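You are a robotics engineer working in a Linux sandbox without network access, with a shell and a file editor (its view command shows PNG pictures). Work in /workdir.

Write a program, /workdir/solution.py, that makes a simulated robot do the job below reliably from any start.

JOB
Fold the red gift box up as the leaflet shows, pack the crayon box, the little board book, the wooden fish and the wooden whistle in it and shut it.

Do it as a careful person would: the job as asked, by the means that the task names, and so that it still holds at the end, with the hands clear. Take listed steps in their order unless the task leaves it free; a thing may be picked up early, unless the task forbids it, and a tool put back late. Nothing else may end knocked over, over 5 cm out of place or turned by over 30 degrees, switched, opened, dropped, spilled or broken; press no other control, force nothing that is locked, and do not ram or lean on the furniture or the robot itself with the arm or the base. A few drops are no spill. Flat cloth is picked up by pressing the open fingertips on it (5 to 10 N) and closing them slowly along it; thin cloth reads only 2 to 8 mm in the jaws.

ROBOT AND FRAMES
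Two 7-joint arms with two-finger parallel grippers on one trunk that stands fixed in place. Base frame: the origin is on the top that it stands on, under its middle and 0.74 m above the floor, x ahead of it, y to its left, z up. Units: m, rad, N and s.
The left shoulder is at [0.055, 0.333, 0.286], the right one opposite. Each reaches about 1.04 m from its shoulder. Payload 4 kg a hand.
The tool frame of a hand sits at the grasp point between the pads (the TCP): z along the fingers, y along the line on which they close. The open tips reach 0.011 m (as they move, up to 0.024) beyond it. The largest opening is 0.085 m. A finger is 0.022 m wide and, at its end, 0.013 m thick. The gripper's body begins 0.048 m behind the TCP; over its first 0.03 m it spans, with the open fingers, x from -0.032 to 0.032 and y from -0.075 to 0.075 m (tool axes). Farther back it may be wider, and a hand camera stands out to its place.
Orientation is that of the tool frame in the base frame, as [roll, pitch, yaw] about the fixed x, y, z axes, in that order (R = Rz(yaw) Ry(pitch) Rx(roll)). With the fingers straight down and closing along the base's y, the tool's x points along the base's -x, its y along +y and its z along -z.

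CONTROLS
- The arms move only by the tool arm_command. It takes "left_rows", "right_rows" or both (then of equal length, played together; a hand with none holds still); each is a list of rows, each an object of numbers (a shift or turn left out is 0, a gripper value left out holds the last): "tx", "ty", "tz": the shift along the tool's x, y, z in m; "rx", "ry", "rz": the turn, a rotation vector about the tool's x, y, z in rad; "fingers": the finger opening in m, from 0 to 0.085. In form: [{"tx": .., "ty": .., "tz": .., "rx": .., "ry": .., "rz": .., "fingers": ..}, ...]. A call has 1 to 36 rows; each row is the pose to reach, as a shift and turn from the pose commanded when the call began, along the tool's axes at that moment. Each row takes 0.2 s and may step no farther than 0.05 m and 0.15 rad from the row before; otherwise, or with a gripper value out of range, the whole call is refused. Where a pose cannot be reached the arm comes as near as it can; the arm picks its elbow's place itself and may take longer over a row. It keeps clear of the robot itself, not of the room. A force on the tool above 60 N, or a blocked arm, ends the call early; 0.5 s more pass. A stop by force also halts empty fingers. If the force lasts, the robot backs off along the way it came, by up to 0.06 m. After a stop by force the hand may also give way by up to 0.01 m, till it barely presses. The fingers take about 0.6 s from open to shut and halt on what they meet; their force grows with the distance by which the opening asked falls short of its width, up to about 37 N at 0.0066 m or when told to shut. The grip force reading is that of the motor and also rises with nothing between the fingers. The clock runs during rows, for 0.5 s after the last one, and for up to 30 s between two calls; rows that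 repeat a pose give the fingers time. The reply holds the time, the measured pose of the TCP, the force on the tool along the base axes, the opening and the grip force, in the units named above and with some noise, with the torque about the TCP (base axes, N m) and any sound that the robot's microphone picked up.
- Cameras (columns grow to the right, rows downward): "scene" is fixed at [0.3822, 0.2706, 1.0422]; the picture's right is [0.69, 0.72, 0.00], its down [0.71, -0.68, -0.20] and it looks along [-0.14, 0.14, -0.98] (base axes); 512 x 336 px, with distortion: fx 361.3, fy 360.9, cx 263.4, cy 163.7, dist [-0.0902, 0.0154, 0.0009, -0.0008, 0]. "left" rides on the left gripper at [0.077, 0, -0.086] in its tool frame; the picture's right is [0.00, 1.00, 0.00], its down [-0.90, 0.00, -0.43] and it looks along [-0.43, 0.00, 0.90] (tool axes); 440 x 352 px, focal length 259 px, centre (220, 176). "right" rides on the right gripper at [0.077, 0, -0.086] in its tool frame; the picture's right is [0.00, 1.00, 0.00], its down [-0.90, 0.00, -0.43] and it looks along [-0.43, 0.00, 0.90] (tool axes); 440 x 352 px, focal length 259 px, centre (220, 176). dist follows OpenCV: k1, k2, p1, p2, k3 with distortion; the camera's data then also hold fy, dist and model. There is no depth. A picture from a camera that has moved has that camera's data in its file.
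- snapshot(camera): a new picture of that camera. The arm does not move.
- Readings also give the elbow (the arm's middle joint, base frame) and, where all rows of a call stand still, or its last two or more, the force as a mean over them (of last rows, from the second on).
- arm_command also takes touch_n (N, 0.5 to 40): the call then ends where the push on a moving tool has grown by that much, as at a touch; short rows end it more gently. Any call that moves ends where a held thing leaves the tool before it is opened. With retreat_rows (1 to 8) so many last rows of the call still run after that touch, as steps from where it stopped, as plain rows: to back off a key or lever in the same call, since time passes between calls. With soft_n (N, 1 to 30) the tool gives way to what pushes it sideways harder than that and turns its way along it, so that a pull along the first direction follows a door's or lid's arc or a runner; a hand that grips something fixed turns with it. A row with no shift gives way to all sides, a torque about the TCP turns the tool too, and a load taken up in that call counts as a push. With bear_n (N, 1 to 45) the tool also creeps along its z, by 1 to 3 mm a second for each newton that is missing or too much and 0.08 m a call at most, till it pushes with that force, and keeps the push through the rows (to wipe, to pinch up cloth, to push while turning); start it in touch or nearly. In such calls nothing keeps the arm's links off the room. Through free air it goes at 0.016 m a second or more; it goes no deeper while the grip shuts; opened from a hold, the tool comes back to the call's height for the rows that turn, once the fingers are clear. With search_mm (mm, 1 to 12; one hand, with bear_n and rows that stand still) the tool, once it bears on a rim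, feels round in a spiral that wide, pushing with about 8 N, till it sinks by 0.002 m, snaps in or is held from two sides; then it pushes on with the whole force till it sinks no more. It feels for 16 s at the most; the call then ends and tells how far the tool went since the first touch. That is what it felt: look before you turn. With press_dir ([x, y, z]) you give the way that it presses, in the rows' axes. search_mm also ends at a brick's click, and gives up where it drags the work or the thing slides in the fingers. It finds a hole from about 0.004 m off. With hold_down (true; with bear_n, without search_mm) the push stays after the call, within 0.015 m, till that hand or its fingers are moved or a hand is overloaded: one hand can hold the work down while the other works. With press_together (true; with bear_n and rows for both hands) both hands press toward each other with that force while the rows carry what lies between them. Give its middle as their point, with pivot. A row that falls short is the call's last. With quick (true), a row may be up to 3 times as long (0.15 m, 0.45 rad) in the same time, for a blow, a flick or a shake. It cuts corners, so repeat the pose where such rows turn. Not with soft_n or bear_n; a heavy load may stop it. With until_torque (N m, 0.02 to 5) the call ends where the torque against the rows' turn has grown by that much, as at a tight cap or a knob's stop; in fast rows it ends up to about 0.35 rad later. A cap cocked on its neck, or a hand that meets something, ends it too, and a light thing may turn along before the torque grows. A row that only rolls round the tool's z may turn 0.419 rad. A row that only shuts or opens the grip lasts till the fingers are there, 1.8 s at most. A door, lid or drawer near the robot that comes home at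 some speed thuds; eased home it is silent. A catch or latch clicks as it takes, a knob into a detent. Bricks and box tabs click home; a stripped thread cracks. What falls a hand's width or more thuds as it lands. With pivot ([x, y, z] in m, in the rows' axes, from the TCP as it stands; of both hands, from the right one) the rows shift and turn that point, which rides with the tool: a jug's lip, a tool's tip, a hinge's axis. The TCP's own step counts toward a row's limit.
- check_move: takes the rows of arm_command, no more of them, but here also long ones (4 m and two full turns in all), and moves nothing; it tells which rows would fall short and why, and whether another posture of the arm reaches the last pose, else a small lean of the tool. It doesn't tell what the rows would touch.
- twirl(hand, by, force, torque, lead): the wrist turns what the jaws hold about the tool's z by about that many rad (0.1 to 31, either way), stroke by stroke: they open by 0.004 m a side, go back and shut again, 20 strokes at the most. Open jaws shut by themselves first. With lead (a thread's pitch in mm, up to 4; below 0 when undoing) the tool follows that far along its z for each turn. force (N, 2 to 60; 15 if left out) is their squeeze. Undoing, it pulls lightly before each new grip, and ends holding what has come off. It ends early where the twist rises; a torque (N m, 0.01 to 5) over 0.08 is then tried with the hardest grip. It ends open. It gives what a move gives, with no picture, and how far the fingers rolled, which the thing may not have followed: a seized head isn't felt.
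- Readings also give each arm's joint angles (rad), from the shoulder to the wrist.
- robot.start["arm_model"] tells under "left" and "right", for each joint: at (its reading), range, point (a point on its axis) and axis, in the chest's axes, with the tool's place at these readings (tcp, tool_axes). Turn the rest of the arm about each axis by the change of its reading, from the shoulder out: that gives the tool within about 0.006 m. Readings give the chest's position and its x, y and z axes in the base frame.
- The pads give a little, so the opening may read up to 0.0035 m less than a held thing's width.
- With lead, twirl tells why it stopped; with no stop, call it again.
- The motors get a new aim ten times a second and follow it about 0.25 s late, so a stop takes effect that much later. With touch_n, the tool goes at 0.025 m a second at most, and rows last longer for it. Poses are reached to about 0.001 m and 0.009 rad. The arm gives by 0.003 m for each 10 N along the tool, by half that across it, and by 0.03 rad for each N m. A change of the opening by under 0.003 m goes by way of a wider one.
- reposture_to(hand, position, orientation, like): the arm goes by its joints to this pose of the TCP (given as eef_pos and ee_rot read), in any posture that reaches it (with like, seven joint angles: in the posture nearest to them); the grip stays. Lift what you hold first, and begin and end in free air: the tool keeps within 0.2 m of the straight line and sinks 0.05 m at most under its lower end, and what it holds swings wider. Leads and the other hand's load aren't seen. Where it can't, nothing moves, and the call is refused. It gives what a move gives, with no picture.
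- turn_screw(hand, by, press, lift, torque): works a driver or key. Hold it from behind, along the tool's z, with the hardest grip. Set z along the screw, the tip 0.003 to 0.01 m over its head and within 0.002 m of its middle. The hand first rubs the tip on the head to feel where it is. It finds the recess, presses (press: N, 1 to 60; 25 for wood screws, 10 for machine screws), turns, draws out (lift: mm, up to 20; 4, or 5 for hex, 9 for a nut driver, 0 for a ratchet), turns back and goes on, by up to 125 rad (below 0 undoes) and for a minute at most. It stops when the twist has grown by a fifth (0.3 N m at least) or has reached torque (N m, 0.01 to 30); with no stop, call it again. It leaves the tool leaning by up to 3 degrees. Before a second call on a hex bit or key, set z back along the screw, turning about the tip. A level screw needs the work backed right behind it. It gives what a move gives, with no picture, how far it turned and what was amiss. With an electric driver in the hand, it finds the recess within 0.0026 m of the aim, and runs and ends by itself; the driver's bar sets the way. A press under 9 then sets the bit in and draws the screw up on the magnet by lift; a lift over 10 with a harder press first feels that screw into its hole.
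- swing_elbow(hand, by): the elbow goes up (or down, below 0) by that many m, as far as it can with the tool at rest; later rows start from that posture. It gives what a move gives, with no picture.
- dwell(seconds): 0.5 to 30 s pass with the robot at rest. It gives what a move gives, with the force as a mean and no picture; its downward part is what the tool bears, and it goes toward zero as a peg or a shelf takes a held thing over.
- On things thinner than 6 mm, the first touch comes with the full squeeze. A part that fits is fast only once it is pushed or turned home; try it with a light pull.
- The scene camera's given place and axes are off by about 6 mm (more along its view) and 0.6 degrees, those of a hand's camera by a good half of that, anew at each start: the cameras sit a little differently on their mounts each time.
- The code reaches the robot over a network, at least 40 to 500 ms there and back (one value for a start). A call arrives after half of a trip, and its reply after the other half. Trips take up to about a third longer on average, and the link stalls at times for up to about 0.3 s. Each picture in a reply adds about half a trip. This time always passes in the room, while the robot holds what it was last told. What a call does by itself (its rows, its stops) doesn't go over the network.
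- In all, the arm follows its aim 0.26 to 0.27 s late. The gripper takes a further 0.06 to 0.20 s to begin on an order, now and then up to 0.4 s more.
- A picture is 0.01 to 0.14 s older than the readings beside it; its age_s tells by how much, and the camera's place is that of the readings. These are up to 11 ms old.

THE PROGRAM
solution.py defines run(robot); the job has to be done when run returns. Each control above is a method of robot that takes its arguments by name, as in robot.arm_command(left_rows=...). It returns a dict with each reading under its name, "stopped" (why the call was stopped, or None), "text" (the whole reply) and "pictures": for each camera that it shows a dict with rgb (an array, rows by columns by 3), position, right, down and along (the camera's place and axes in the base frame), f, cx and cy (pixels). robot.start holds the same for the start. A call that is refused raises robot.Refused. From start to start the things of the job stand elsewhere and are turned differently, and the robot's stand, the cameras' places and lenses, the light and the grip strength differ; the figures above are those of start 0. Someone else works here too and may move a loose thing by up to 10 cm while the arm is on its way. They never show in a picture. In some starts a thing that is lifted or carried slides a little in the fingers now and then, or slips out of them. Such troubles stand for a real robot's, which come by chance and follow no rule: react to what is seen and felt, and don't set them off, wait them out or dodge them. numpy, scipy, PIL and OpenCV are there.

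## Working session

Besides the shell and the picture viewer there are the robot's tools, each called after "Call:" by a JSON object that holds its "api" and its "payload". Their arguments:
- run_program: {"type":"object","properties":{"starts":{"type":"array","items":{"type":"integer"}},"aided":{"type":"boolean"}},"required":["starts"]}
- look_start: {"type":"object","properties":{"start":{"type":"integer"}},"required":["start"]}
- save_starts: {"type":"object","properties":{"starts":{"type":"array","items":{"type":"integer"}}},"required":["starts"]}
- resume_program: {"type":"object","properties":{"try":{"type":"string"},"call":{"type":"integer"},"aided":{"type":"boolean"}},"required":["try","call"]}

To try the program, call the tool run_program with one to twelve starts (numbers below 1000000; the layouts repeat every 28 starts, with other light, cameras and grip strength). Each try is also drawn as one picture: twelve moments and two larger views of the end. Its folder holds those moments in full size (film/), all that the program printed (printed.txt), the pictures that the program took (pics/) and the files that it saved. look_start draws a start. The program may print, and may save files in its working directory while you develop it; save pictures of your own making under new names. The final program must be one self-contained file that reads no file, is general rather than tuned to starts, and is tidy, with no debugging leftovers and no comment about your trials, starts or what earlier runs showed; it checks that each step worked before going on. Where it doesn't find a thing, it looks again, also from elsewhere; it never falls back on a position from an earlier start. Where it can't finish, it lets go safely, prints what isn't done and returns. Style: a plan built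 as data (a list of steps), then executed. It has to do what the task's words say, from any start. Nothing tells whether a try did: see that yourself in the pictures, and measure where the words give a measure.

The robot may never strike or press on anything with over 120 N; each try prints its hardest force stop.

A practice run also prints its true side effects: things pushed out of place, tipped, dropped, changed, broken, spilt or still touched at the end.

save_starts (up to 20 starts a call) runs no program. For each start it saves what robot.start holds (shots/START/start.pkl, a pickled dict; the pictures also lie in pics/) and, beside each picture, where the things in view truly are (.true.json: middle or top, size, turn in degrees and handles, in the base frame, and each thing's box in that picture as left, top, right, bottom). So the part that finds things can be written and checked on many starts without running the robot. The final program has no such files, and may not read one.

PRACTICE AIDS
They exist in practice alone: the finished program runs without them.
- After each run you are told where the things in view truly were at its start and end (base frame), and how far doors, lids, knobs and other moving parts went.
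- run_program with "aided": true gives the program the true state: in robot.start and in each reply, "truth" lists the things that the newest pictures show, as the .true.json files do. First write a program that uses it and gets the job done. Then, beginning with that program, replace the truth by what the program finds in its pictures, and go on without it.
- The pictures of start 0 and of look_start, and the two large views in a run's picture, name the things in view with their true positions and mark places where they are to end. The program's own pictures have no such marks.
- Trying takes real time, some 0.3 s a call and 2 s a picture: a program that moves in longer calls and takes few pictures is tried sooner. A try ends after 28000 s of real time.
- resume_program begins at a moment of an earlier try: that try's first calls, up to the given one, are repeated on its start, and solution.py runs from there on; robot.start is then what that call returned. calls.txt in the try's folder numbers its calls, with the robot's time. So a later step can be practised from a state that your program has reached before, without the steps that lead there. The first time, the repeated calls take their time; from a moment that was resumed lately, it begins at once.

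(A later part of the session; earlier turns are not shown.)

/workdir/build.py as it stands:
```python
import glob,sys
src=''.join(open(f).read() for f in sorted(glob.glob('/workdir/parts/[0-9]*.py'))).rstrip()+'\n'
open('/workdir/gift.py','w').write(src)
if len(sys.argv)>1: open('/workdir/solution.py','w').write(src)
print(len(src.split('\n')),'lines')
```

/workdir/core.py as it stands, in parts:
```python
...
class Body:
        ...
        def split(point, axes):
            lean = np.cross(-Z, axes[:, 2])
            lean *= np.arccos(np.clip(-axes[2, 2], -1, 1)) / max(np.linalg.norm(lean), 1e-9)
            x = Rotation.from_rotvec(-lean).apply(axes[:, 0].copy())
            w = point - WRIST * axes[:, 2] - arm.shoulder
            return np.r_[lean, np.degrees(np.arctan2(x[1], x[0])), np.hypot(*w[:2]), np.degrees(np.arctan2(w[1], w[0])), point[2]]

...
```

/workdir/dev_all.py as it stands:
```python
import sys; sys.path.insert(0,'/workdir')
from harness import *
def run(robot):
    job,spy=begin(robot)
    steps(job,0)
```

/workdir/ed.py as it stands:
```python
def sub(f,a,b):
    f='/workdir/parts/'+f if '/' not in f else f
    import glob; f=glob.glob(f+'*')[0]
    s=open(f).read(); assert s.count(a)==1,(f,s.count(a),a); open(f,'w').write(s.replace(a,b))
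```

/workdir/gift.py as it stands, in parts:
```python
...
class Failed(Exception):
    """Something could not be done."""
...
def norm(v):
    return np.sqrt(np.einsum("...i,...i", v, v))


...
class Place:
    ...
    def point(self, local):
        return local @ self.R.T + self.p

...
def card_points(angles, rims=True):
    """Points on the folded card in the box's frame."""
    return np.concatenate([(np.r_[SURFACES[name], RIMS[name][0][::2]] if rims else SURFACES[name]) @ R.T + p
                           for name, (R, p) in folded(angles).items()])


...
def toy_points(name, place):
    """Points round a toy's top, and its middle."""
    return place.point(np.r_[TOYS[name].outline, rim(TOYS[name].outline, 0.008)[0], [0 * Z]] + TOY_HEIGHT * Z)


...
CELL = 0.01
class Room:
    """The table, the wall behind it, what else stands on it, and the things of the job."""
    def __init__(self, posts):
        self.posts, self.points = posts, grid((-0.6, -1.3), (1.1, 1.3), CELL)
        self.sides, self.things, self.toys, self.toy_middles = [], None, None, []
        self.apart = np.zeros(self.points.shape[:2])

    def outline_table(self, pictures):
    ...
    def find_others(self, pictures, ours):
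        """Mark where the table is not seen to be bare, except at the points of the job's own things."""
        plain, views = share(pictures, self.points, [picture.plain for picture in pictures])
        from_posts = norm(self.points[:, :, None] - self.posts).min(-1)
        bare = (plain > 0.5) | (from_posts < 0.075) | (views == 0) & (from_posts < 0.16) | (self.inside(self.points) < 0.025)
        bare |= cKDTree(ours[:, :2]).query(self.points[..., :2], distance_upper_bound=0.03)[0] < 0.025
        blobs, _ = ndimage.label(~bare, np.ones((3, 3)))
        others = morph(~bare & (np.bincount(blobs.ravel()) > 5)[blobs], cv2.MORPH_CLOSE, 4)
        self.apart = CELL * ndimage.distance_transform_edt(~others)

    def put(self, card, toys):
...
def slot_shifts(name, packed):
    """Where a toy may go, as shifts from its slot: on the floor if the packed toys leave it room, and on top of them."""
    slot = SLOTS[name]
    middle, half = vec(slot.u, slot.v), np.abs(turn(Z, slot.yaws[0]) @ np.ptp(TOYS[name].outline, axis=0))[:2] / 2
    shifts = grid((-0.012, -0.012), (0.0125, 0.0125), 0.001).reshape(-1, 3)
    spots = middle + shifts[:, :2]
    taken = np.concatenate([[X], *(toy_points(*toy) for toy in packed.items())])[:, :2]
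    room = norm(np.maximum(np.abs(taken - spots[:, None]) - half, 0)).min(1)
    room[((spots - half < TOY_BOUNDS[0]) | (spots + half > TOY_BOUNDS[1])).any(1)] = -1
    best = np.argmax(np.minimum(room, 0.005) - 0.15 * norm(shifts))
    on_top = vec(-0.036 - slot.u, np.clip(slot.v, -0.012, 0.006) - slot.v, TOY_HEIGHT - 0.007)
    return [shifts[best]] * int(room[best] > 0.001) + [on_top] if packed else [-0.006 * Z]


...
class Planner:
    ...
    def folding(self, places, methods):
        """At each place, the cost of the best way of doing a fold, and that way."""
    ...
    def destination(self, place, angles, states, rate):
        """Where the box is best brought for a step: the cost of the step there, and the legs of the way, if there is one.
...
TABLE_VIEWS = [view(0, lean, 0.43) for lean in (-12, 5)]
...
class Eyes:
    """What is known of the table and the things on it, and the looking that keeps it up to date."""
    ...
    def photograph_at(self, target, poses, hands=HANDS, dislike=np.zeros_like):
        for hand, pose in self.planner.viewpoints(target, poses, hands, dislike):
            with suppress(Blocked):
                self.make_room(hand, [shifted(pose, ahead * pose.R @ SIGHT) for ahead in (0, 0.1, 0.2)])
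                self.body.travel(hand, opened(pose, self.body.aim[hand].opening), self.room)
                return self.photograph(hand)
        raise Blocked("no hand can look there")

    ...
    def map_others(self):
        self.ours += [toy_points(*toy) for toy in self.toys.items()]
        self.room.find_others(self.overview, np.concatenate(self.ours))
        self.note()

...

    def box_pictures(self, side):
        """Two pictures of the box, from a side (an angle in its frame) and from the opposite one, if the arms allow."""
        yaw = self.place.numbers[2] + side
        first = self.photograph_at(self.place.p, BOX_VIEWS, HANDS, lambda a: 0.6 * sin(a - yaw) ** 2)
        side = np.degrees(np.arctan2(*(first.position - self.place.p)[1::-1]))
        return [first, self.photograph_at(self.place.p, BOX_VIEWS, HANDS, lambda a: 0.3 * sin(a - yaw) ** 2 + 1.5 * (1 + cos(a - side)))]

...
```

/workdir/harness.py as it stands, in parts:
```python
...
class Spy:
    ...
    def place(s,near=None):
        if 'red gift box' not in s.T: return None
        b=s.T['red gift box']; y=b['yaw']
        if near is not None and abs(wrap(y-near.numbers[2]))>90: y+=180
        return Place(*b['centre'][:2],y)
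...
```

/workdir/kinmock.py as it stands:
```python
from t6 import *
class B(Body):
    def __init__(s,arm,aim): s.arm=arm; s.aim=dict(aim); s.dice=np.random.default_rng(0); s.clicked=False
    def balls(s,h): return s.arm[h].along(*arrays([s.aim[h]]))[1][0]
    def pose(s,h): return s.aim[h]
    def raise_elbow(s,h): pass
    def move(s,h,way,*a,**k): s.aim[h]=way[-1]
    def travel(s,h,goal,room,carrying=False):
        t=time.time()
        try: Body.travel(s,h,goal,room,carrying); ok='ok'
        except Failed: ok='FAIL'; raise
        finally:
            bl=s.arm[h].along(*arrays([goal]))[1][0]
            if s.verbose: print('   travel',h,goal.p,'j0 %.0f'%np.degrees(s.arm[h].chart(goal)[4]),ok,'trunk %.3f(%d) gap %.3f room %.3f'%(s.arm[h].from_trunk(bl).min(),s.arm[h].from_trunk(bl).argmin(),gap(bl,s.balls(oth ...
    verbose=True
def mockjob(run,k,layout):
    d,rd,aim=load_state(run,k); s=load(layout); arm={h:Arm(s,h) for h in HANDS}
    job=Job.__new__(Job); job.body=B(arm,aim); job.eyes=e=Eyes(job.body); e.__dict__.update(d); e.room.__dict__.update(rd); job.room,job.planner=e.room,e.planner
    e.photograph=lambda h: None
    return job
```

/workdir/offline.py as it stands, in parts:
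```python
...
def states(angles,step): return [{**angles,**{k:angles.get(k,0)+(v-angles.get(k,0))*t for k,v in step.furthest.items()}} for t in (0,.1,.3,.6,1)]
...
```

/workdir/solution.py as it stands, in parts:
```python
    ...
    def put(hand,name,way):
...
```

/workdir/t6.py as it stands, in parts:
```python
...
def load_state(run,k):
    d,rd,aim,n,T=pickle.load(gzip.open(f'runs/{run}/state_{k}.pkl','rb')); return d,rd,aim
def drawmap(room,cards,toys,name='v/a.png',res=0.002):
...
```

View /workdir/v/a.png

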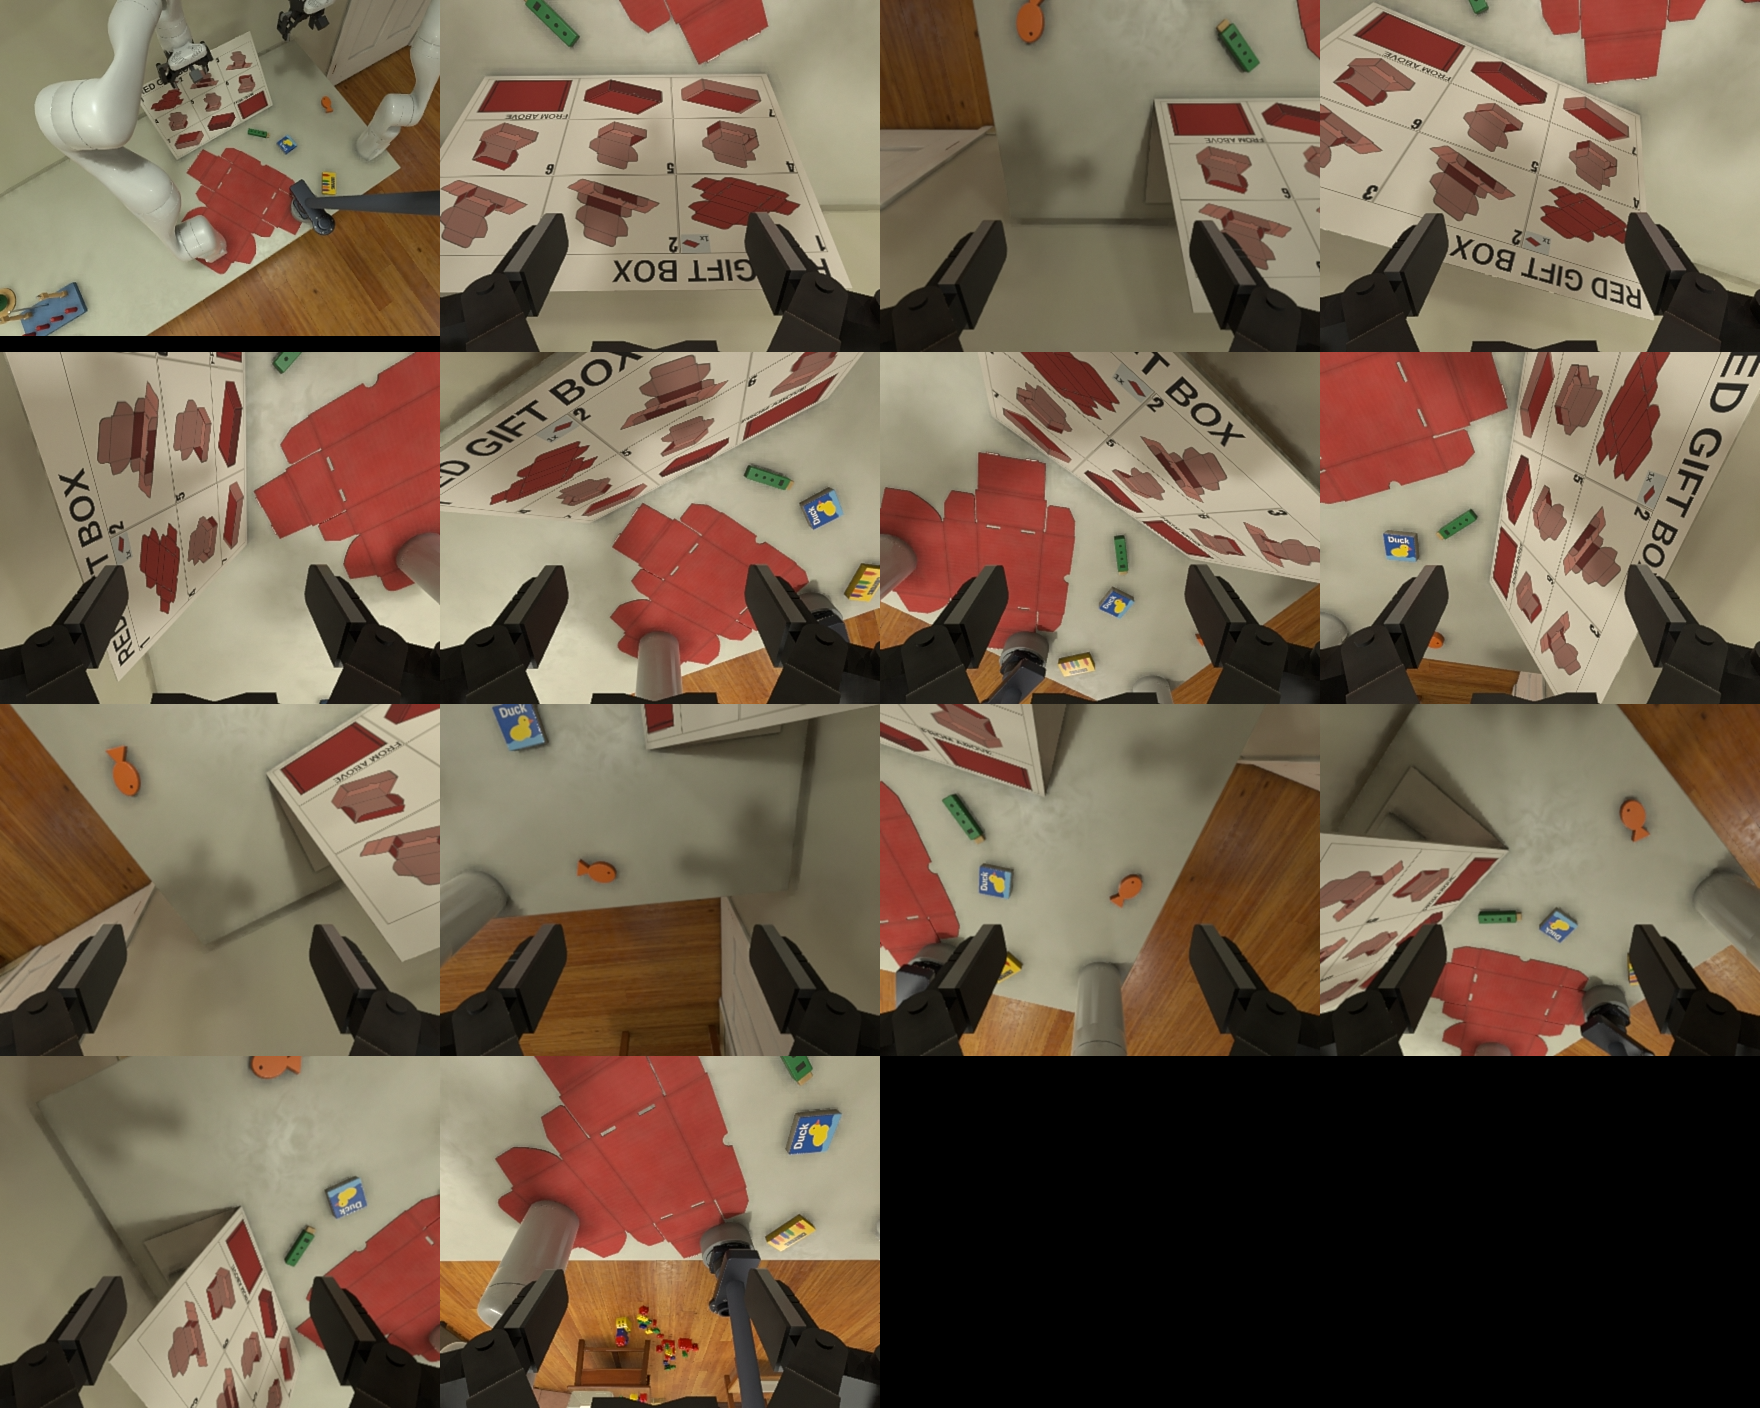

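```bash
cd /workdir && grep -v "fit q" runs/079_start81/log.txt | sed -n '/STEP 14/,$p' | cut -c1-200; tail -32 runs/079_start81/trace.txt | cut -c1-150; echo; for r in 49 51 90; do echo $r; grep -v "fit q" runs/079_start$r/log.txt | sed -n '/STEP 14/,$p' | cut -c1-200 | tail -5; tail -12 runs/079_start$r/trace.txt | cut -c1-150; done
```

```text
[611] STEP 14 shut the lid
[611]   destination 0.39 right 10 -> [  0.2563   0.068  -79.9654] (14s)
[615]   check_box q=0.89 d=[1.  3.6] 1.2 err(u,v,yaw) -0.6 -2.0 0.0 
[618]   nip right 0.0032 
[627]   look [  0.256   0.064 -79.937] err(u,v,yaw) 0.5 -0.5 0.1 |  | T  
[627]   bring_box [  0.2556   0.0644 -79.9372] right cost 0.39 lying 0.00 (17s)
[637]   wait 10 bw=91 l=79 tf=99 
[644]   look [  0.239   0.063 -79.348] err(u,v,yaw) 0.5 1.4 -0.3 | t=89 | T  
[644] PRINT Could not shut the lid: the card did not stay folded
[648]   look [  0.238   0.063 -79.53 ] err(u,v,yaw) 0.4 -0.0 -0.5 |  | T  
[648]   destination 0.58  (13s)
[648]   bring_box [  0.238    0.0626 -79.5298] right cost 0.58 lying 0.00 (13s)
[661]   wait 10  
[670]   look [  0.224   0.06  -79.766] err(u,v,yaw) 1.1 2.1 0.2 | t=89 | T  
[670] PRINT Could not shut the lid: the card did not stay folded
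[682]   look [  0.222   0.06  -79.541] err(u,v,yaw) 0.6 0.1 0.5 | t=92 | T  
[682]   destination 0.43 right 2 -> [  0.2472   0.0604 -79.5412] (14s)
[684]   check_box q=0.96 d=[0.2 0.6] 0.6 err(u,v,yaw) 0.6 0.1 0.5 
[686] PRINT Could not shut the lid: the fingers met something on their way down
[694]   look [  0.222   0.06  -79.579] err(u,v,yaw) 0.7 0.3 -0.6 |  | T  
[694]   destination 0.43 right 2 -> [  0.2475   0.0604 -79.5786] (14s)
[696]   check_box q=0.96 d=[-0.8  0.9] 0.4 err(u,v,yaw) 0.7 0.3 -0.6 
[698] PRINT Could not shut the lid: the fingers met something on their way down
[702] END 14 False cpu 79 pics 111 t 2064
[657] r -0 -27 77 o53.6 F(-1 -1 4) Fo(1 0 0)   0.4 -0.0 -0.5
[658] r 2 -32 79 o63.9 F(0 1 2) Fo(-1 -1 -1)   -0.8 9.4 -0.5
[659] r 1 -40 80 o74.9 F(0 1 0) Fo(1 0 0)   -1.3 13.5 0.5
[660] r -2 -39 67 o78.3 F(2 4 11) Fo(0 0 0)   1.0 15.1 0.5
[661] r -2 -39 66 o78.3 F(1 5 11) Fo(0 0 0) llw=95  1.0 15.1 0.5
[662] r -2 -43 70 o75.1 F(0 0 1) Fo(-1 0 0) llw=93  1.2 16.1 0.5
[663] r -1 -41 138 o75.1 F(0 0 0) Fo(0 0 0)   1.2 16.1 0.5
[664] l -0 130 56 o60.4 F(0 0 0) Fo(0 0 0)   1.2 16.1 0.5
[665] r 126 9 285 o75.1 F(1 1 0) Fo(0 0 1)   1.2 16.1 0.5
[667] l -73 -4 304 o60.4 F(0 0 0) Fo(0 0 0)   1.2 16.1 0.5
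[669] l -70 -6 302 o60.4 F(0 0 0) Fo(0 0 0)   1.2 16.1 0.5
[672] l -192 104 319 o60.4 F(1 -1 0) Fo(0 -1 0)   1.1 2.1 0.2
[674] r 333 7 327 o75.1 F(-1 -1 0) Fo(-1 0 0)   1.1 2.1 0.2
[675] r 127 13 284 o75.1 F(0 0 0) Fo(-1 0 0)   1.1 2.1 0.2
[676] r 125 9 286 o75.1 F(0 0 1) Fo(1 0 -1)   1.1 2.1 0.2
[678] l -317 124 321 o60.4 F(-1 0 1) Fo(0 1 -1)   1.1 2.1 0.2
[680] r -73 -7 305 o75.1 F(0 -1 0) Fo(0 0 0)   1.1 2.1 0.2
[683] r -34 -59 148 o33.7 F(0 0 0) Fo(0 0 1)   0.6 0.1 0.5
[685] r -35 -57 84 o33.7 F(1 0 -1) Fo(1 0 0)   0.6 0.1 0.5
[686] r -35 -58 78 o33.7 F(1 0 2) Fo(0 0 0)   0.6 0.1 -0.5 STOP
[687] r -36 -58 81 o53.9 F(-1 0 0) Fo(1 0 0)   0.6 0.1 -0.5
[688] r -37 -57 180 o53.9 F(0 0 0) Fo(0 0 1)   0.6 0.1 -0.5
[689] r 336 8 321 o53.9 F(-1 0 -1) Fo(0 0 0)   0.6 0.1 -0.5
[690] r 122 9 281 o53.9 F(0 0 0) Fo(0 0 0)   0.6 0.1 -0.5
[692] r -70 -4 299 o53.9 F(0 1 0) Fo(0 -1 0)   0.6 0.1 -0.5
[695] r -35 -60 146 o33.6 F(0 0 0) Fo(0 0 0)   0.7 0.3 -0.6
[697] r -36 -58 85 o33.6 F(0 0 0) Fo(0 0 0)   0.7 0.3 -0.6
[698] r -35 -59 79 o34.3 F(0 0 1) Fo(-1 -1 1)   0.7 0.3 -0.6 STOP
[699] r -34 -59 81 o54.3 F(-1 0 0) Fo(0 0 0)   -0.3 0.5 -0.6
[700] r -35 -58 181 o54.3 F(0 -1 0) Fo(1 -1 1)   -0.3 0.5 -0.6
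[701] r 337 9 323 o54.3 F(0 0 -1) Fo(0 0 0)   -0.3 0.5 -0.6
[702] r 336 8 318 o54.3 F(0 0 0) Fo(0 1 1)   -0.3 0.5 -0.6

49
[637]   look [  0.249   0.07  -77.306] err(u,v,yaw) 0.7 -1.4 -0.3 |  | T  
[637]   bring_box [  0.2488   0.07   -77.3061] right cost 0.42 lying 0.00 (17s)
[647]   wait 10 bw=91 l=91 tf=89 
[655]   look [  0.246   0.069 -77.072] err(u,v,yaw) 0.2 -1.9 -0.1 |  | T  
[655] END 14 True cpu 21 pics 108 t 1974
[641] l -1 130 58 o60.0 F(1 0 1) Fo(1 1 3)   -0.0 -0.2 -0.3
[642] l -0 69 38 o60.0 F(0 0 1) Fo(1 0 4)   -0.0 -0.2 -0.3
[643] r -0 -26 75 o48.6 F(0 2 3) Fo(0 0 1) l=69  -1.2 -0.9 -0.3
[644] r -0 -34 80 o62.8 F(0 -1 4) Fo(1 0 1) tf=103  -0.8 1.0 -0.3
[645] r -0 -40 81 o76.0 F(1 1 2) Fo(0 -1 -1)   0.2 0.8 -0.3
[646] r -1 -44 59 o76.3 F(1 0 4) Fo(1 0 -1) l=91 tf=89  0.2 0.8 -0.3
[647] r -1 -44 59 o75.8 F(1 -1 6) Fo(1 0 0)   0.2 0.8 -0.3
[648] r 0 -44 67 o75.5 F(-1 1 0) Fo(0 0 1)   0.2 0.8 -0.3
[649] r -1 -43 140 o75.5 F(0 0 0) Fo(0 0 -1)   0.2 0.8 -0.3
[650] l 0 130 58 o60.0 F(-1 -1 0) Fo(0 0 -1)   0.2 0.8 -0.3
[652] r 124 5 286 o75.5 F(-1 0 -1) Fo(-1 0 0)   0.2 0.8 -0.3
[654] l -72 -2 303 o60.0 F(0 1 -1) Fo(0 1 0)   0.2 0.8 -0.3
51
[632]   look [  0.271   0.101 -72.288] err(u,v,yaw) 0.3 -0.8 -0.3 |  | T  
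[632]   bring_box [  0.2713   0.1015 -72.2885] right cost 0.38 lying 0.00 (28s)
[645]   wait 10 bw=91 l=91 tf=89 
[652]   look [  0.271   0.101 -72.549] err(u,v,yaw) 0.8 -0.6 0.5 | l=81 | T  
[652] END 14 True cpu 32 pics 109 t 1827
[639] l -1 127 57 o59.9 F(-1 0 1) Fo(1 1 3)   0.6 0.2 -0.3
[640] l -0 70 38 o59.9 F(0 0 0) Fo(0 1 3)   0.6 0.2 -0.3
[641] r -2 -27 74 o51.6 F(0 -1 2) Fo(0 0 0) l=70 tf=106  0.9 -2.0 -0.3
[642] r 1 -32 78 o62.4 F(-1 0 2) Fo(0 0 0) tf=103  0.3 -0.8 -0.3
[643] r 2 -40 79 o75.6 F(2 1 2) Fo(0 -1 0) l=72  0.6 0.2 0.7
[644] r 1 -42 60 o75.6 F(0 1 4) Fo(0 0 -1) l=91 tf=89  0.6 0.2 0.7
[645] r 1 -43 60 o75.6 F(1 2 4) Fo(0 0 0)   0.6 0.2 0.7
[646] r 1 -43 68 o75.1 F(0 0 0) Fo(0 -1 0)   0.6 0.2 0.7
[647] r 1 -44 139 o75.1 F(-1 0 0) Fo(0 1 -1)   0.6 0.2 0.7
[648] l -1 129 58 o59.9 F(0 1 0) Fo(-1 0 -1)   0.6 0.2 0.7
[649] r 123 -6 285 o75.1 F(-1 0 0) Fo(0 0 1)   0.6 0.2 0.7
[651] l -69 4 303 o59.9 F(0 0 0) Fo(0 0 -1)   0.6 0.2 0.7
90
[755]   look [ 0.554 -0.445 57.217] err(u,v,yaw) 1.0 -0.9 0.2 |  | T  
[755]   bring_box [ 0.5543 -0.4447 57.2166] right cost 0.46 lying 0.02 (17s)
[765]   wait 10 bw=91 l=89 tf=91 
[772]   look [ 0.556 -0.444 57.193] err(u,v,yaw) 0.8 -0.3 0.2 | l=82 | T  
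[772] END 14 True cpu 21 pics 119 t 2108
[759] l -1 128 58 o60.1 F(0 0 1) Fo(2 -1 4)   1.0 -0.9 0.2
[760] l 0 71 38 o60.1 F(1 0 0) Fo(1 -1 4)   1.0 -0.9 0.2
[761] r -0 -26 75 o51.8 F(-1 0 4) Fo(2 0 0) l=68 tf=109  0.7 -2.3 0.2
[762] r 1 -32 77 o62.4 F(0 -1 0) Fo(0 1 -1) l=75 tf=101  -0.4 -0.6 0.2
[763] r -1 -39 79 o75.5 F(0 0 0) Fo(0 0 0)   -0.4 -0.6 0.2
[764] r 0 -44 63 o75.5 F(-1 0 4) Fo(1 0 0) l=88 tf=92  -0.9 0.2 0.2
[765] r 0 -44 62 o75.5 F(0 -2 3) Fo(0 0 0)   -0.9 0.2 0.2
[766] r 0 -44 69 o75.5 F(-1 -1 0) Fo(0 1 -1)   -0.9 0.2 0.2
[767] r 0 -43 141 o75.5 F(0 0 -1) Fo(1 0 0)   -0.9 0.2 0.2
[768] l -1 129 57 o60.1 F(0 -1 -1) Fo(0 0 0)   -0.9 0.2 0.2
[769] r -125 -7 284 o75.1 F(0 0 1) Fo(0 1 0)   -0.9 0.2 0.2
[771] r 72 4 305 o75.5 F(0 -1 0) Fo(0 0 -1)   -0.9 0.2 0.2
```

```bash
cd /workdir && for r in 51 90; do echo == $r; grep -v "fit q" runs/079_start$r/log.txt | grep -B7 -A3 "PRINT" | cut -c1-190; done
```

```text
== 51
[372]   spot_toy wooden fish [ 0.061   0.7465 39.    ] err -4.5 -0.8 yaw -3 scores [0.78 0.7 ] 
[372]   destination 0.00 right 4 -> [  0.3661   0.0451 118.5626] (9s)
[374]   check_box q=0.93 d=[-0.1  3. ] 0.5 err(u,v,yaw) 0.0 -0.2 -0.4 
[377]   nip right 0.0027 
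[388]   look [  0.368   0.044 118.585] err(u,v,yaw) 0.5 0.2 -0.4 |  | T  
[388]   bring_box [  0.3675   0.0444 118.5853] left cost 0.00 lying 0.00 (12s)
[391]   spot_toy wooden fish [ 0.06    0.7445 39.    ] err -2.5 0.1 yaw -3 scores [0.79 0.7 ] 
[393] PRINT Could not pack the wooden fish: the fingers met something on their way down
[398]   spot_toy wooden fish [ 0.033   0.8013 21.    ] err -3.6 -1.1 yaw -14 scores [0.7  0.62] 
[398]   bring_box [  0.3675   0.0444 118.5853] left cost 0.00 lying 0.00 
[401]   spot_toy wooden fish [ 0.032   0.8013 30.    ] err -2.9 -1.0 yaw -5 scores [0.77 0.71] 
--
[456] STEP 11 fold the lid's right wing
[456]   destination 0.02 left 11 -> [ 0.3682  0.2947 78.1264] (17s)
[459]   check_box q=0.95 d=[1.3 3.3] 0.6 err(u,v,yaw) 0.5 -0.5 0.1 
[462]   nip left 0.0028 
[472]   look [ 0.37   0.294 77.854] err(u,v,yaw) -0.1 1.0 -0.1 |  | T  
[472]   bring_box [ 0.37    0.2941 77.8541] left cost 0.02 lying 0.00 (19s)
[474]   check_box q=0.93 d=[1.2 1.4] 1.2 err(u,v,yaw) -0.1 1.0 -0.1 
[476] PRINT Could not fold the lid's right wing: the fingers met something on their way down
[482]   look [ 0.37   0.294 77.865] err(u,v,yaw) -0.1 1.2 -0.1 |  | T  
[482]   destination 0.00 left 4 -> [ 0.3698  0.3691 87.8654] (8s)
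[484]   check_box q=1.00 d=[0.1 3.1] 0.3 err(u,v,yaw) -0.1 1.2 -0.1 
== 90
[135]   spot_toy board book [ 0.3939 -0.2592 57.    ] err -0.4 0.9 yaw 0 scores [0.76 0.76] 
[135]   setting_aside board book 1.44 left [-0.2126  0.6545  0.0294] 
[138]   holds True 0.0539 
[139]    TRAVELFAIL left [-0.226  0.677  0.126] j0 128 from [ 0.368 -0.241  0.124] other [ 0.478 -0.329  0.339] no free way for the left hand
[139]   holds True 0.0539 
[140]   holds True 0.0539 
[149]   spot_toy board book [ 0.3925 -0.2568 54.    ] err -1.3 -0.3 yaw -3 scores [0.8  0.82] 
[149] PRINT Could not raise the back wall: no free way for the left hand
[155]   look [ 0.174 -0.243 77.941] err(u,v,yaw) -0.1 0.3 -0.1 |  | T  (6s)
[155]   destination 0.26 left 8 -> [  0.3237  -0.3681 147.9406] ; right 6 -> [  0.4487  -0.4931 137.9406] (7s)
[161]   check_box q=0.91 d=[ 0.8 -2.1] 0.7 err(u,v,yaw) -0.1 0.3 -0.1 
--
[297]   nip right 0.0028 
[307]   look [ 0.251 -0.365 78.198] err(u,v,yaw) -0.1 0.1 0.2 |  | T bw=80 
[307]   bring_box [ 0.2508 -0.3651 78.1984] left cost 3.26 lying 0.57 (17s)
[309]   check_box q=0.95 d=[-0.2 -0.5] -0.1 err(u,v,yaw) -0.1 0.1 0.2 
[312]   nip right 0.0026 
[335]   wait 3 rwt=3 row=5 fw=90 bw=88 
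[359]   look [ 0.252 -0.367 77.791] err(u,v,yaw) 0.8 -0.4 -0.2 |  | T fw=86 
[359] PRINT Could not roll the right wall over its ears and lock it: the card did not lock
[361]   look [ 0.251 -0.368 77.792] err(u,v,yaw) 0.4 -0.4 -0.2 |  | T  
[361]   destination 3.89  (14s)
[361]   bring_box [ 0.2514 -0.3677 77.7916] left cost 3.21 lying 0.68 (14s)
```

```bash
cd /workdir && grep -E "^\[(47[3-9]|48[3-9]|49[0-2])\]" runs/079_start51/trace.txt | cut -c1-150; grep -v "fit q" runs/079_start51/log.txt | grep -E "toy_in_box|slot_sh" | cut -c1-200; echo; grep -E "^\[(32[0-9]|33[0-9]|34[0-9]|35[0-2])\]" runs/079_start90/trace.txt | cut -c1-170; cat t5.py
```

```text
[473] r -60 -60 137 o34.0 F(0 0 0) Fo(0 1 0)   -0.1 1.0 -0.1
[475] r -41 -59 82 o34.0 F(0 -1 0) Fo(0 0 -1)   -0.1 1.0 -0.1
[476] r -28 -60 39 o34.0 F(-1 0 0) Fo(0 0 0)   -0.1 1.0 -0.1 STOP
[477] r -29 -60 42 o54.0 F(0 0 0) Fo(0 0 0)   -0.1 1.0 -0.1
[478] r -63 -59 136 o54.0 F(0 0 2) Fo(-1 1 1)   -0.1 1.0 -0.1
[479] r -484 -201 320 o54.0 F(0 -1 1) Fo(0 0 0)   -0.1 1.0 -0.1
[483] l 35 -61 144 o34.0 F(0 0 0) Fo(0 0 0)   -0.1 1.2 -0.1
[485] l 36 -55 85 o34.0 F(-1 0 -1) Fo(1 0 0)   -0.1 1.2 -0.1
[486] l 32 -60 37 o34.0 F(1 0 -1) Fo(1 0 -1)   -0.1 1.2 -0.1
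[487] l 32 -60 36 o2.7 F(1 0 1) Fo(-1 -1 0)   -0.1 1.2 -0.1
[488] l 119 -37 36 o2.7 F(-1 -2 4) Fo(0 0 0)   -78.8 -1.6 -10.1
[489] l 36 -59 36 o2.7 F(-1 -1 5) Fo(0 0 0)   -3.9 0.1 -0.1
[490] l 36 -59 37 o33.9 F(0 0 0) Fo(1 -1 0)   -3.9 1.1 -0.1
[491] l 36 -59 143 o33.9 F(0 1 0) Fo(-1 0 0)   -3.9 1.1 -0.1
[492] l 123 4 276 o33.9 F(0 0 0) Fo(0 1 -1)   -3.9 1.1 -0.1
[327]   slot_shifts [[0.0, 0.0, 0.0]]
[343]   toy_in_box crayon box [ -0.0487   0.0031 -91.6232] score 0.60 true [-0.049  0.002  0.012] 
[354]   slot_shifts [[3.0, 0.0, 0.0], [-41.0, -14.0, 17.0]]
[368]   toy_in_box board book [  0.0108   0.0207 -91.5626] score 0.83 true [0.0092 0.0196 0.012 ] 
[409]   slot_shifts [[-93.0, -16.0, 17.0]]
[423]   toy_in_box wooden fish [-0.0439  0.0261 -7.4454] score 0.55 true [-0.0389  0.0021  0.029 ] (8s)
[440]   slot_shifts [[0.0, 0.0, 0.0], [-63.0, 18.0, 17.0]]
[456]   toy_in_box wooden whistle [ 0.0261 -0.0276 -1.1264] score 0.75 true [ 0.0257 -0.0284  0.012 ] 

[320] l 183 102 136 o0.1 F(-1 -1 0) Fo(2 0 7)   1.8 0.6 0.2
[322] l 245 -3 89 o0.1 F(1 0 1) Fo(2 1 6)   1.8 0.6 0.2
[324] l 244 0 29 o0.1 F(-1 0 -1) Fo(1 1 7)   1.8 0.6 0.2
[325] l 244 -0 2 o0.1 F(0 0 0) Fo(2 1 6)   1.8 0.6 0.2
[326] l 230 1 -0 o0.1 F(3 0 1) Fo(1 0 7)   2.8 0.8 0.2
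[327] l 229 1 -0 o0.1 F(3 -1 1) Fo(0 1 7)   2.8 0.8 0.2
[328] l 228 1 0 o0.1 F(5 -1 1) Fo(-2 1 7)   3.8 1.0 0.2
[329] l 228 1 0 o0.1 F(5 1 1) Fo(-2 0 5)   3.8 1.0 0.2
[330] l 163 1 98 o0.1 F(0 -1 -1) Fo(-2 0 7) riw=-2 rwt=3 row=5  3.6 2.0 0.2
[331] l 55 1 71 o0.1 F(0 0 0) Fo(-1 0 6) bw=88  3.6 2.0 0.2
[332] l 94 -15 56 o68.5 F(0 0 0) Fo(-1 -2 5)   2.6 1.7 0.2
[333] l 93 -16 13 o16.3 F(0 0 1) Fo(-1 0 6)   2.6 1.7 0.2
[334] l 93 -15 12 o3.0 F(-3 0 0) Fo(1 -1 7)   2.6 1.7 0.2
[335] l 93 -15 12 o3.0 F(-3 -1 0) Fo(2 -1 7)   1.6 1.5 0.2
[336] l 95 -15 11 o7.0 F(-1 0 0) Fo(2 -1 6)   1.6 1.5 0.2
[337] l 95 -15 4 o7.0 F(1 0 2) Fo(1 -1 5)   1.6 1.5 0.2
[338] l 95 -15 11 o15.9 F(-1 0 -1) Fo(1 0 6)   1.6 1.5 0.2
[339] l 94 -14 15 o3.0 F(-3 -1 -1) Fo(1 0 7) rfe=89  1.8 0.6 0.2
[340] l 93 -15 12 o3.0 F(4 5 15) Fo(1 1 5) rfe=91  1.6 1.5 0.2
[341] l 96 -14 12 o30.1 F(0 0 -1) Fo(1 0 5)   1.6 1.5 0.2
[342] l 95 -16 87 o30.1 F(0 0 1) Fo(2 -1 7)   1.6 1.5 0.2
[343] l 89 -15 84 o0.1 F(0 0 0) Fo(3 0 6)   1.6 1.5 0.2
[344] l 90 -14 66 o0.1 F(0 0 0) Fo(3 1 7)   1.6 1.5 0.2
[345] l 90 -15 60 o0.1 F(-1 0 1) Fo(0 -1 6)   1.8 0.6 0.2
[346] l 90 -16 56 o0.1 F(0 0 0) Fo(1 0 7)   1.8 0.6 0.2
[347] l 90 -14 54 o0.1 F(-1 0 0) Fo(1 -1 5)   1.8 0.6 0.2
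[348] l 93 -16 101 o29.8 F(-1 1 0) Fo(2 0 8)   1.8 0.6 0.2
[349] l 361 -103 312 o29.8 F(1 0 -1) Fo(2 0 6)   1.8 0.6 0.2
[350] l 355 -106 318 o29.8 F(0 0 0) Fo(1 -1 5)   1.8 0.6 0.2
[351] r -60 -60 24 o2.7 F(1 0 4) Fo(1 0 0)   1.8 0.6 0.2
[352] r -61 -60 25 o34.0 F(0 0 0) Fo(0 0 1) fw=86  2.8 0.8 0.2
from offline import *
import sys,resource
for i in map(int,sys.argv[1].split(',')):
    s,arm,room,place,toys=world(i); pl=Planner(arm,room); A={}; out=[]
    for k,st in enumerate(PLAN):
        if st.methods is None:
            if k==10: toys={}
            continue
        if k in map(int,sys.argv[2].split(',')):
            room.put(place.point(card_points(A)),[toy_points(n,p) for n,p in toys.items()]); t=time.time()
            try:
                c,legs=pl.destination(place,A,states(A,st),lambda P: pl.folding(P,st.methods))
                if legs is None: raise Failed()
                if legs: place=legs[-1][2][-1]
                out.append(f'{k}: {c:.2f} {len(legs)}L {np.round(place.numbers,2)} in {room.inside(place.p):.2f} {time.time()-t:.0f}s')
            except Failed as e: out.append(f'{k}: NONE')
        A={**A,**st.resting,**st.besides}
    print(i,' | '.join(out),'mem',resource.getrusage(0).ru_maxrss//1000,flush=True)
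```

```bash
cd /workdir && cat > t14.py <<'EOF'
from t6 import *
import glob
ims=[]
runs=sorted(glob.glob('runs/06[6]_*/state_0.pkl')+glob.glob('runs/079_*/state_0.pkl')+glob.glob('runs/06[24]_*/state_0.pkl'))
seen=set()
for f in runs[::-1]:
    run=f.split('/')[1]; L=int(run.split('start')[1])%28
    if L in seen: continue
    seen.add(L)
    d,rd,aim=load_state(run,0); room=Room(rd['posts']); room.__dict__.update(rd)
    drawmap(room,[d['place'].point(card_points({}))],[toy_points(*t) for t in d['toys'].items()],'v/b.png',0.004)
    im=cv2.imread('v/b.png'); cv2.putText(im,f'{run} L{L}',(5,20),0,0.6,(0,0,255),2); ims.append(im)
while len(ims)%4: ims.append(ims[0]*0)
cv2.imwrite('v/a.png',np.vstack([np.hstack(ims[i:i+4]) for i in range(0,len(ims),4)]))
EOF
python t14.py
```

```text
(no output)
```

View /workdir/v/a.png

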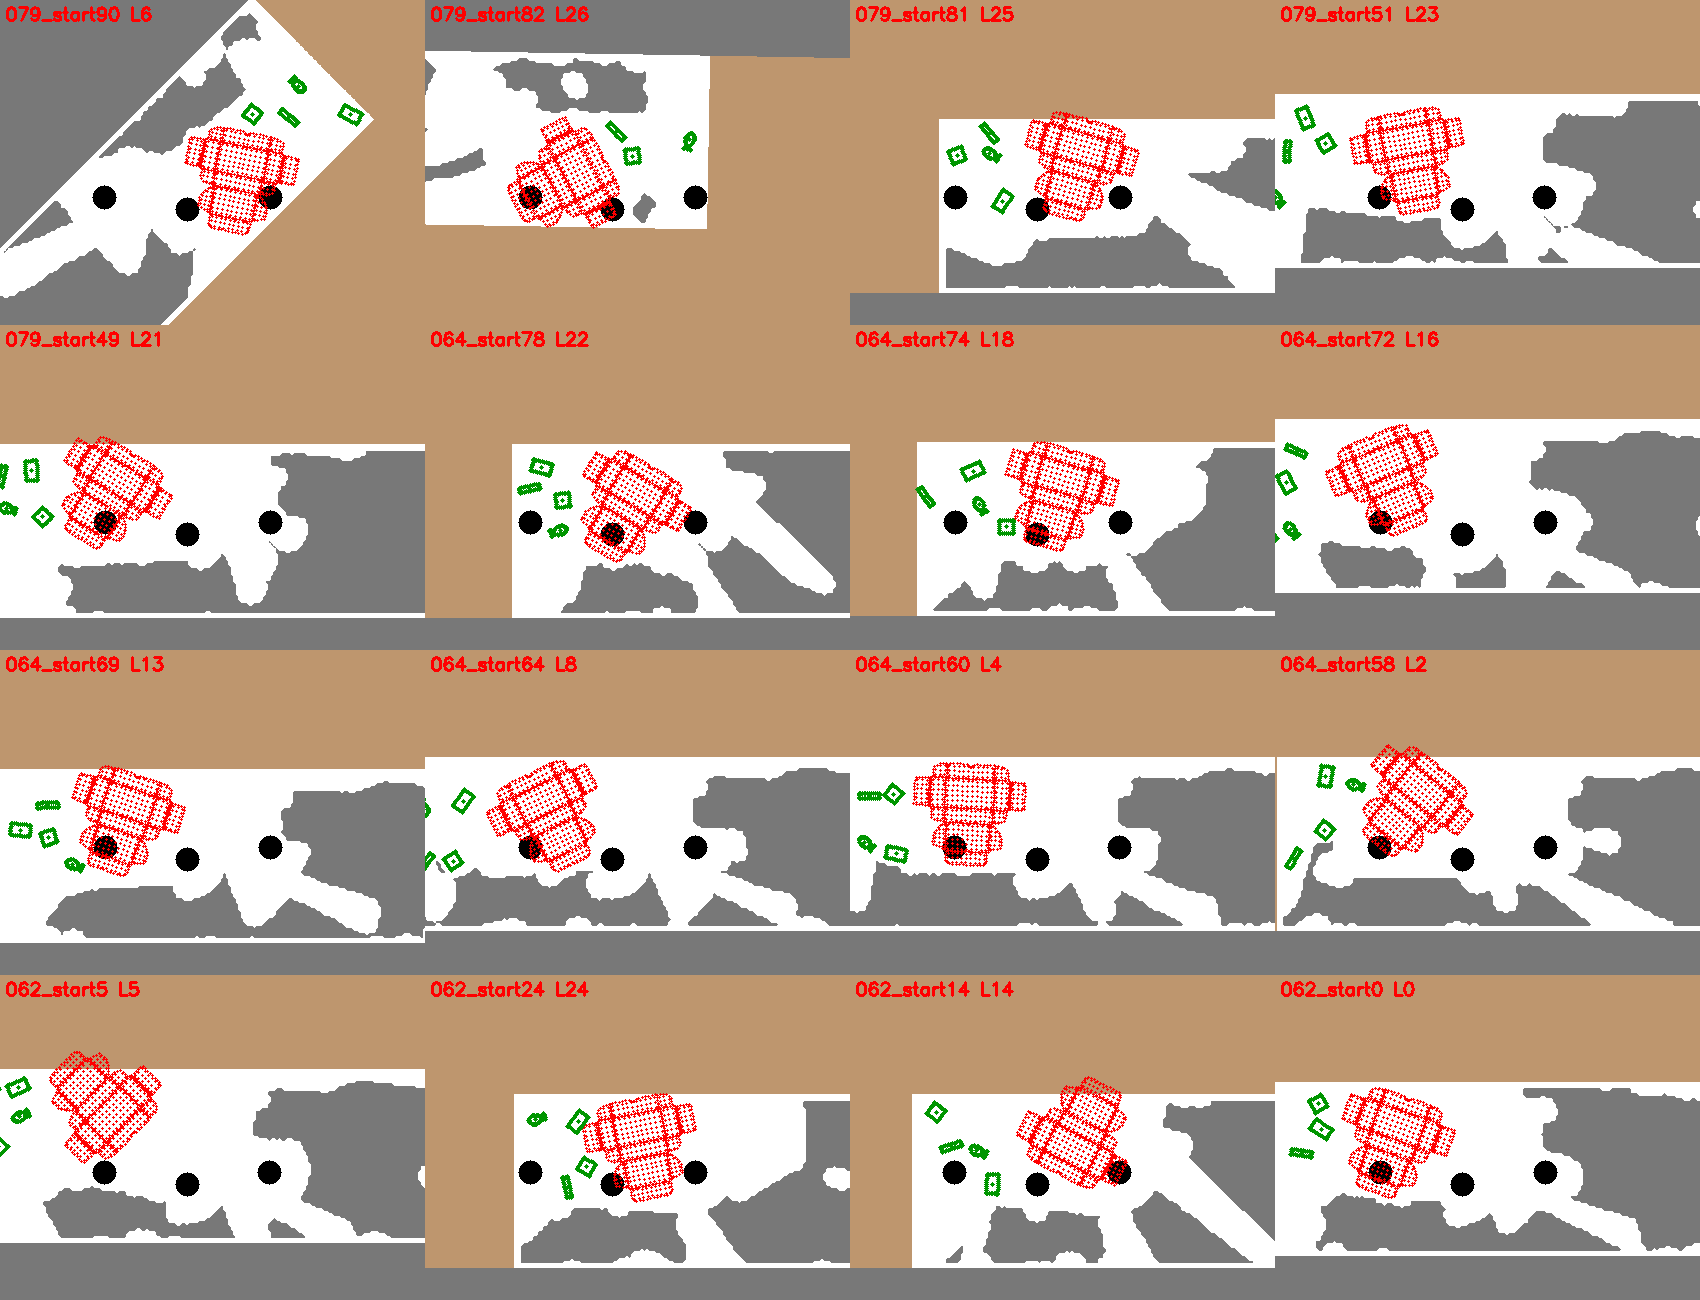

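```bash
cd /workdir && cat > t13.py <<'EOF'
from kinmock import *
job=mockjob('079_start82',1,26); e=job.eyes; pl=job.planner; room=job.room
others=(room.apart<0.001)&~((room.points[...,1]>0.5)&(room.points[...,0]<0.35))
room.apart=CELL*ndimage.distance_transform_edt(~others)
A=dict(e.angles); place=e.place; toys=dict(e.toys); cards=[]
for k,st in list(enumerate(PLAN))[2:]:
    if st.methods is None:
        if k==10: toys={}; others&=~(norm(room.points-(0.026,-0.121,0))<0.09); room.apart=CELL*ndimage.distance_transform_edt(~others)
        continue
    room.put(place.point(card_points(A)),[toy_points(n,p) for n,p in toys.items()]); t=time.time()
    c,legs=pl.destination(place,A,states(A,st),lambda P: pl.folding(P,st.methods))
    if legs is None:
        room.put(place.point(card_points(A)),[]); c,legs=pl.destination(place,A,states(A,st),lambda P: pl.folding(P,st.methods)); print('without toys')
    if legs: place=legs[-1][2][-1]
    print(k,st.name,'%.2f'%c,None if legs is None else [(l[0],len(l[2])) for l in legs],np.round(place.numbers,2),'%.0fs'%(time.time()-t),flush=True)
    A={**A,**st.resting,**st.besides}
EOF
timeout 550 python t13.py
```

```text
2 raise the back wall 1.21 [('right', 7), ('left', 11), ('left', 15)] [  0.2    0.58 -77.74] 14s
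3 fold the right ears in 1.09 [('left', 21)] [ 0.27  0.45 82.26] 13s
4 fold the left ears in 1.55 [('left', 5), ('right', 2)] [ 0.25  0.33 72.26] 14s
5 roll the right wall over its ears and lock it 2.33 [('right', 4)] [ 0.3   0.38 42.26] 19s
6 roll the left wall over its ears and lock it 2.98 [('right', 6)] [ 0.25  0.35 92.26] 23s
11 fold the lid's right wing 0.34 [('right', 5)] [ 0.27  0.33 52.26] 14s
12 fold the lid's left wing 0.19 [('right', 22)] [  0.25  -0.2  142.26] 22s
13 fold the tuck flap 0.22 [('left', 18)] [  0.37  -0.3  -47.74] 33s
14 shut the lid 0.73 [('left', 9)] [   0.22   -0.12 -127.74] 14s
```

```bash
cd /workdir && python - <<'EOF'
from ed import sub
sub('6','''        self.apart = np.zeros(self.points.shape[:2])
''','''        self.apart, self.unseen = np.zeros(self.points.shape[:2]), np.zeros((0, 3))
''')
sub('6','''        self.apart = CELL * ndimage.distance_transform_edt(~others)
''','''        self.apart, self.unseen = CELL * ndimage.distance_transform_edt(~others), self.points[others & (views == 0)]
''')
sub('9a','''    def box_pictures(self, side):''','''    def explore(self):
        """Look at those parts of the table near the box that no picture has shown."""
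        spots = self.room.unseen[norm(self.room.unseen - self.place.p) < 0.6]
        while len(spots):
            spot = spots[np.argmin(norm(spots - self.place.p))]
            spots = spots[norm(spots - spot) > 0.2]
            with suppress(Blocked):
                self.overview.append(self.photograph_at(spot, TABLE_VIEWS))
        self.ours.append(self.place.point(card_points(self.angles)))
        self.map_others()

    def box_pictures(self, side):''')
sub('9a','''        if legs is None:
            raise Failed("no place for the box suits the arms")
''','''        if legs is None:
            eyes.explore()
            raise Failed("no place for the box suits the arms")
''')
sub('7','np.clip(slot.v, -0.012, 0.006)','np.clip(slot.v, -0.012, 0.016)')
EOF
python build.py && cp dev_all.py solution.py
```

```text
1957 lines
```

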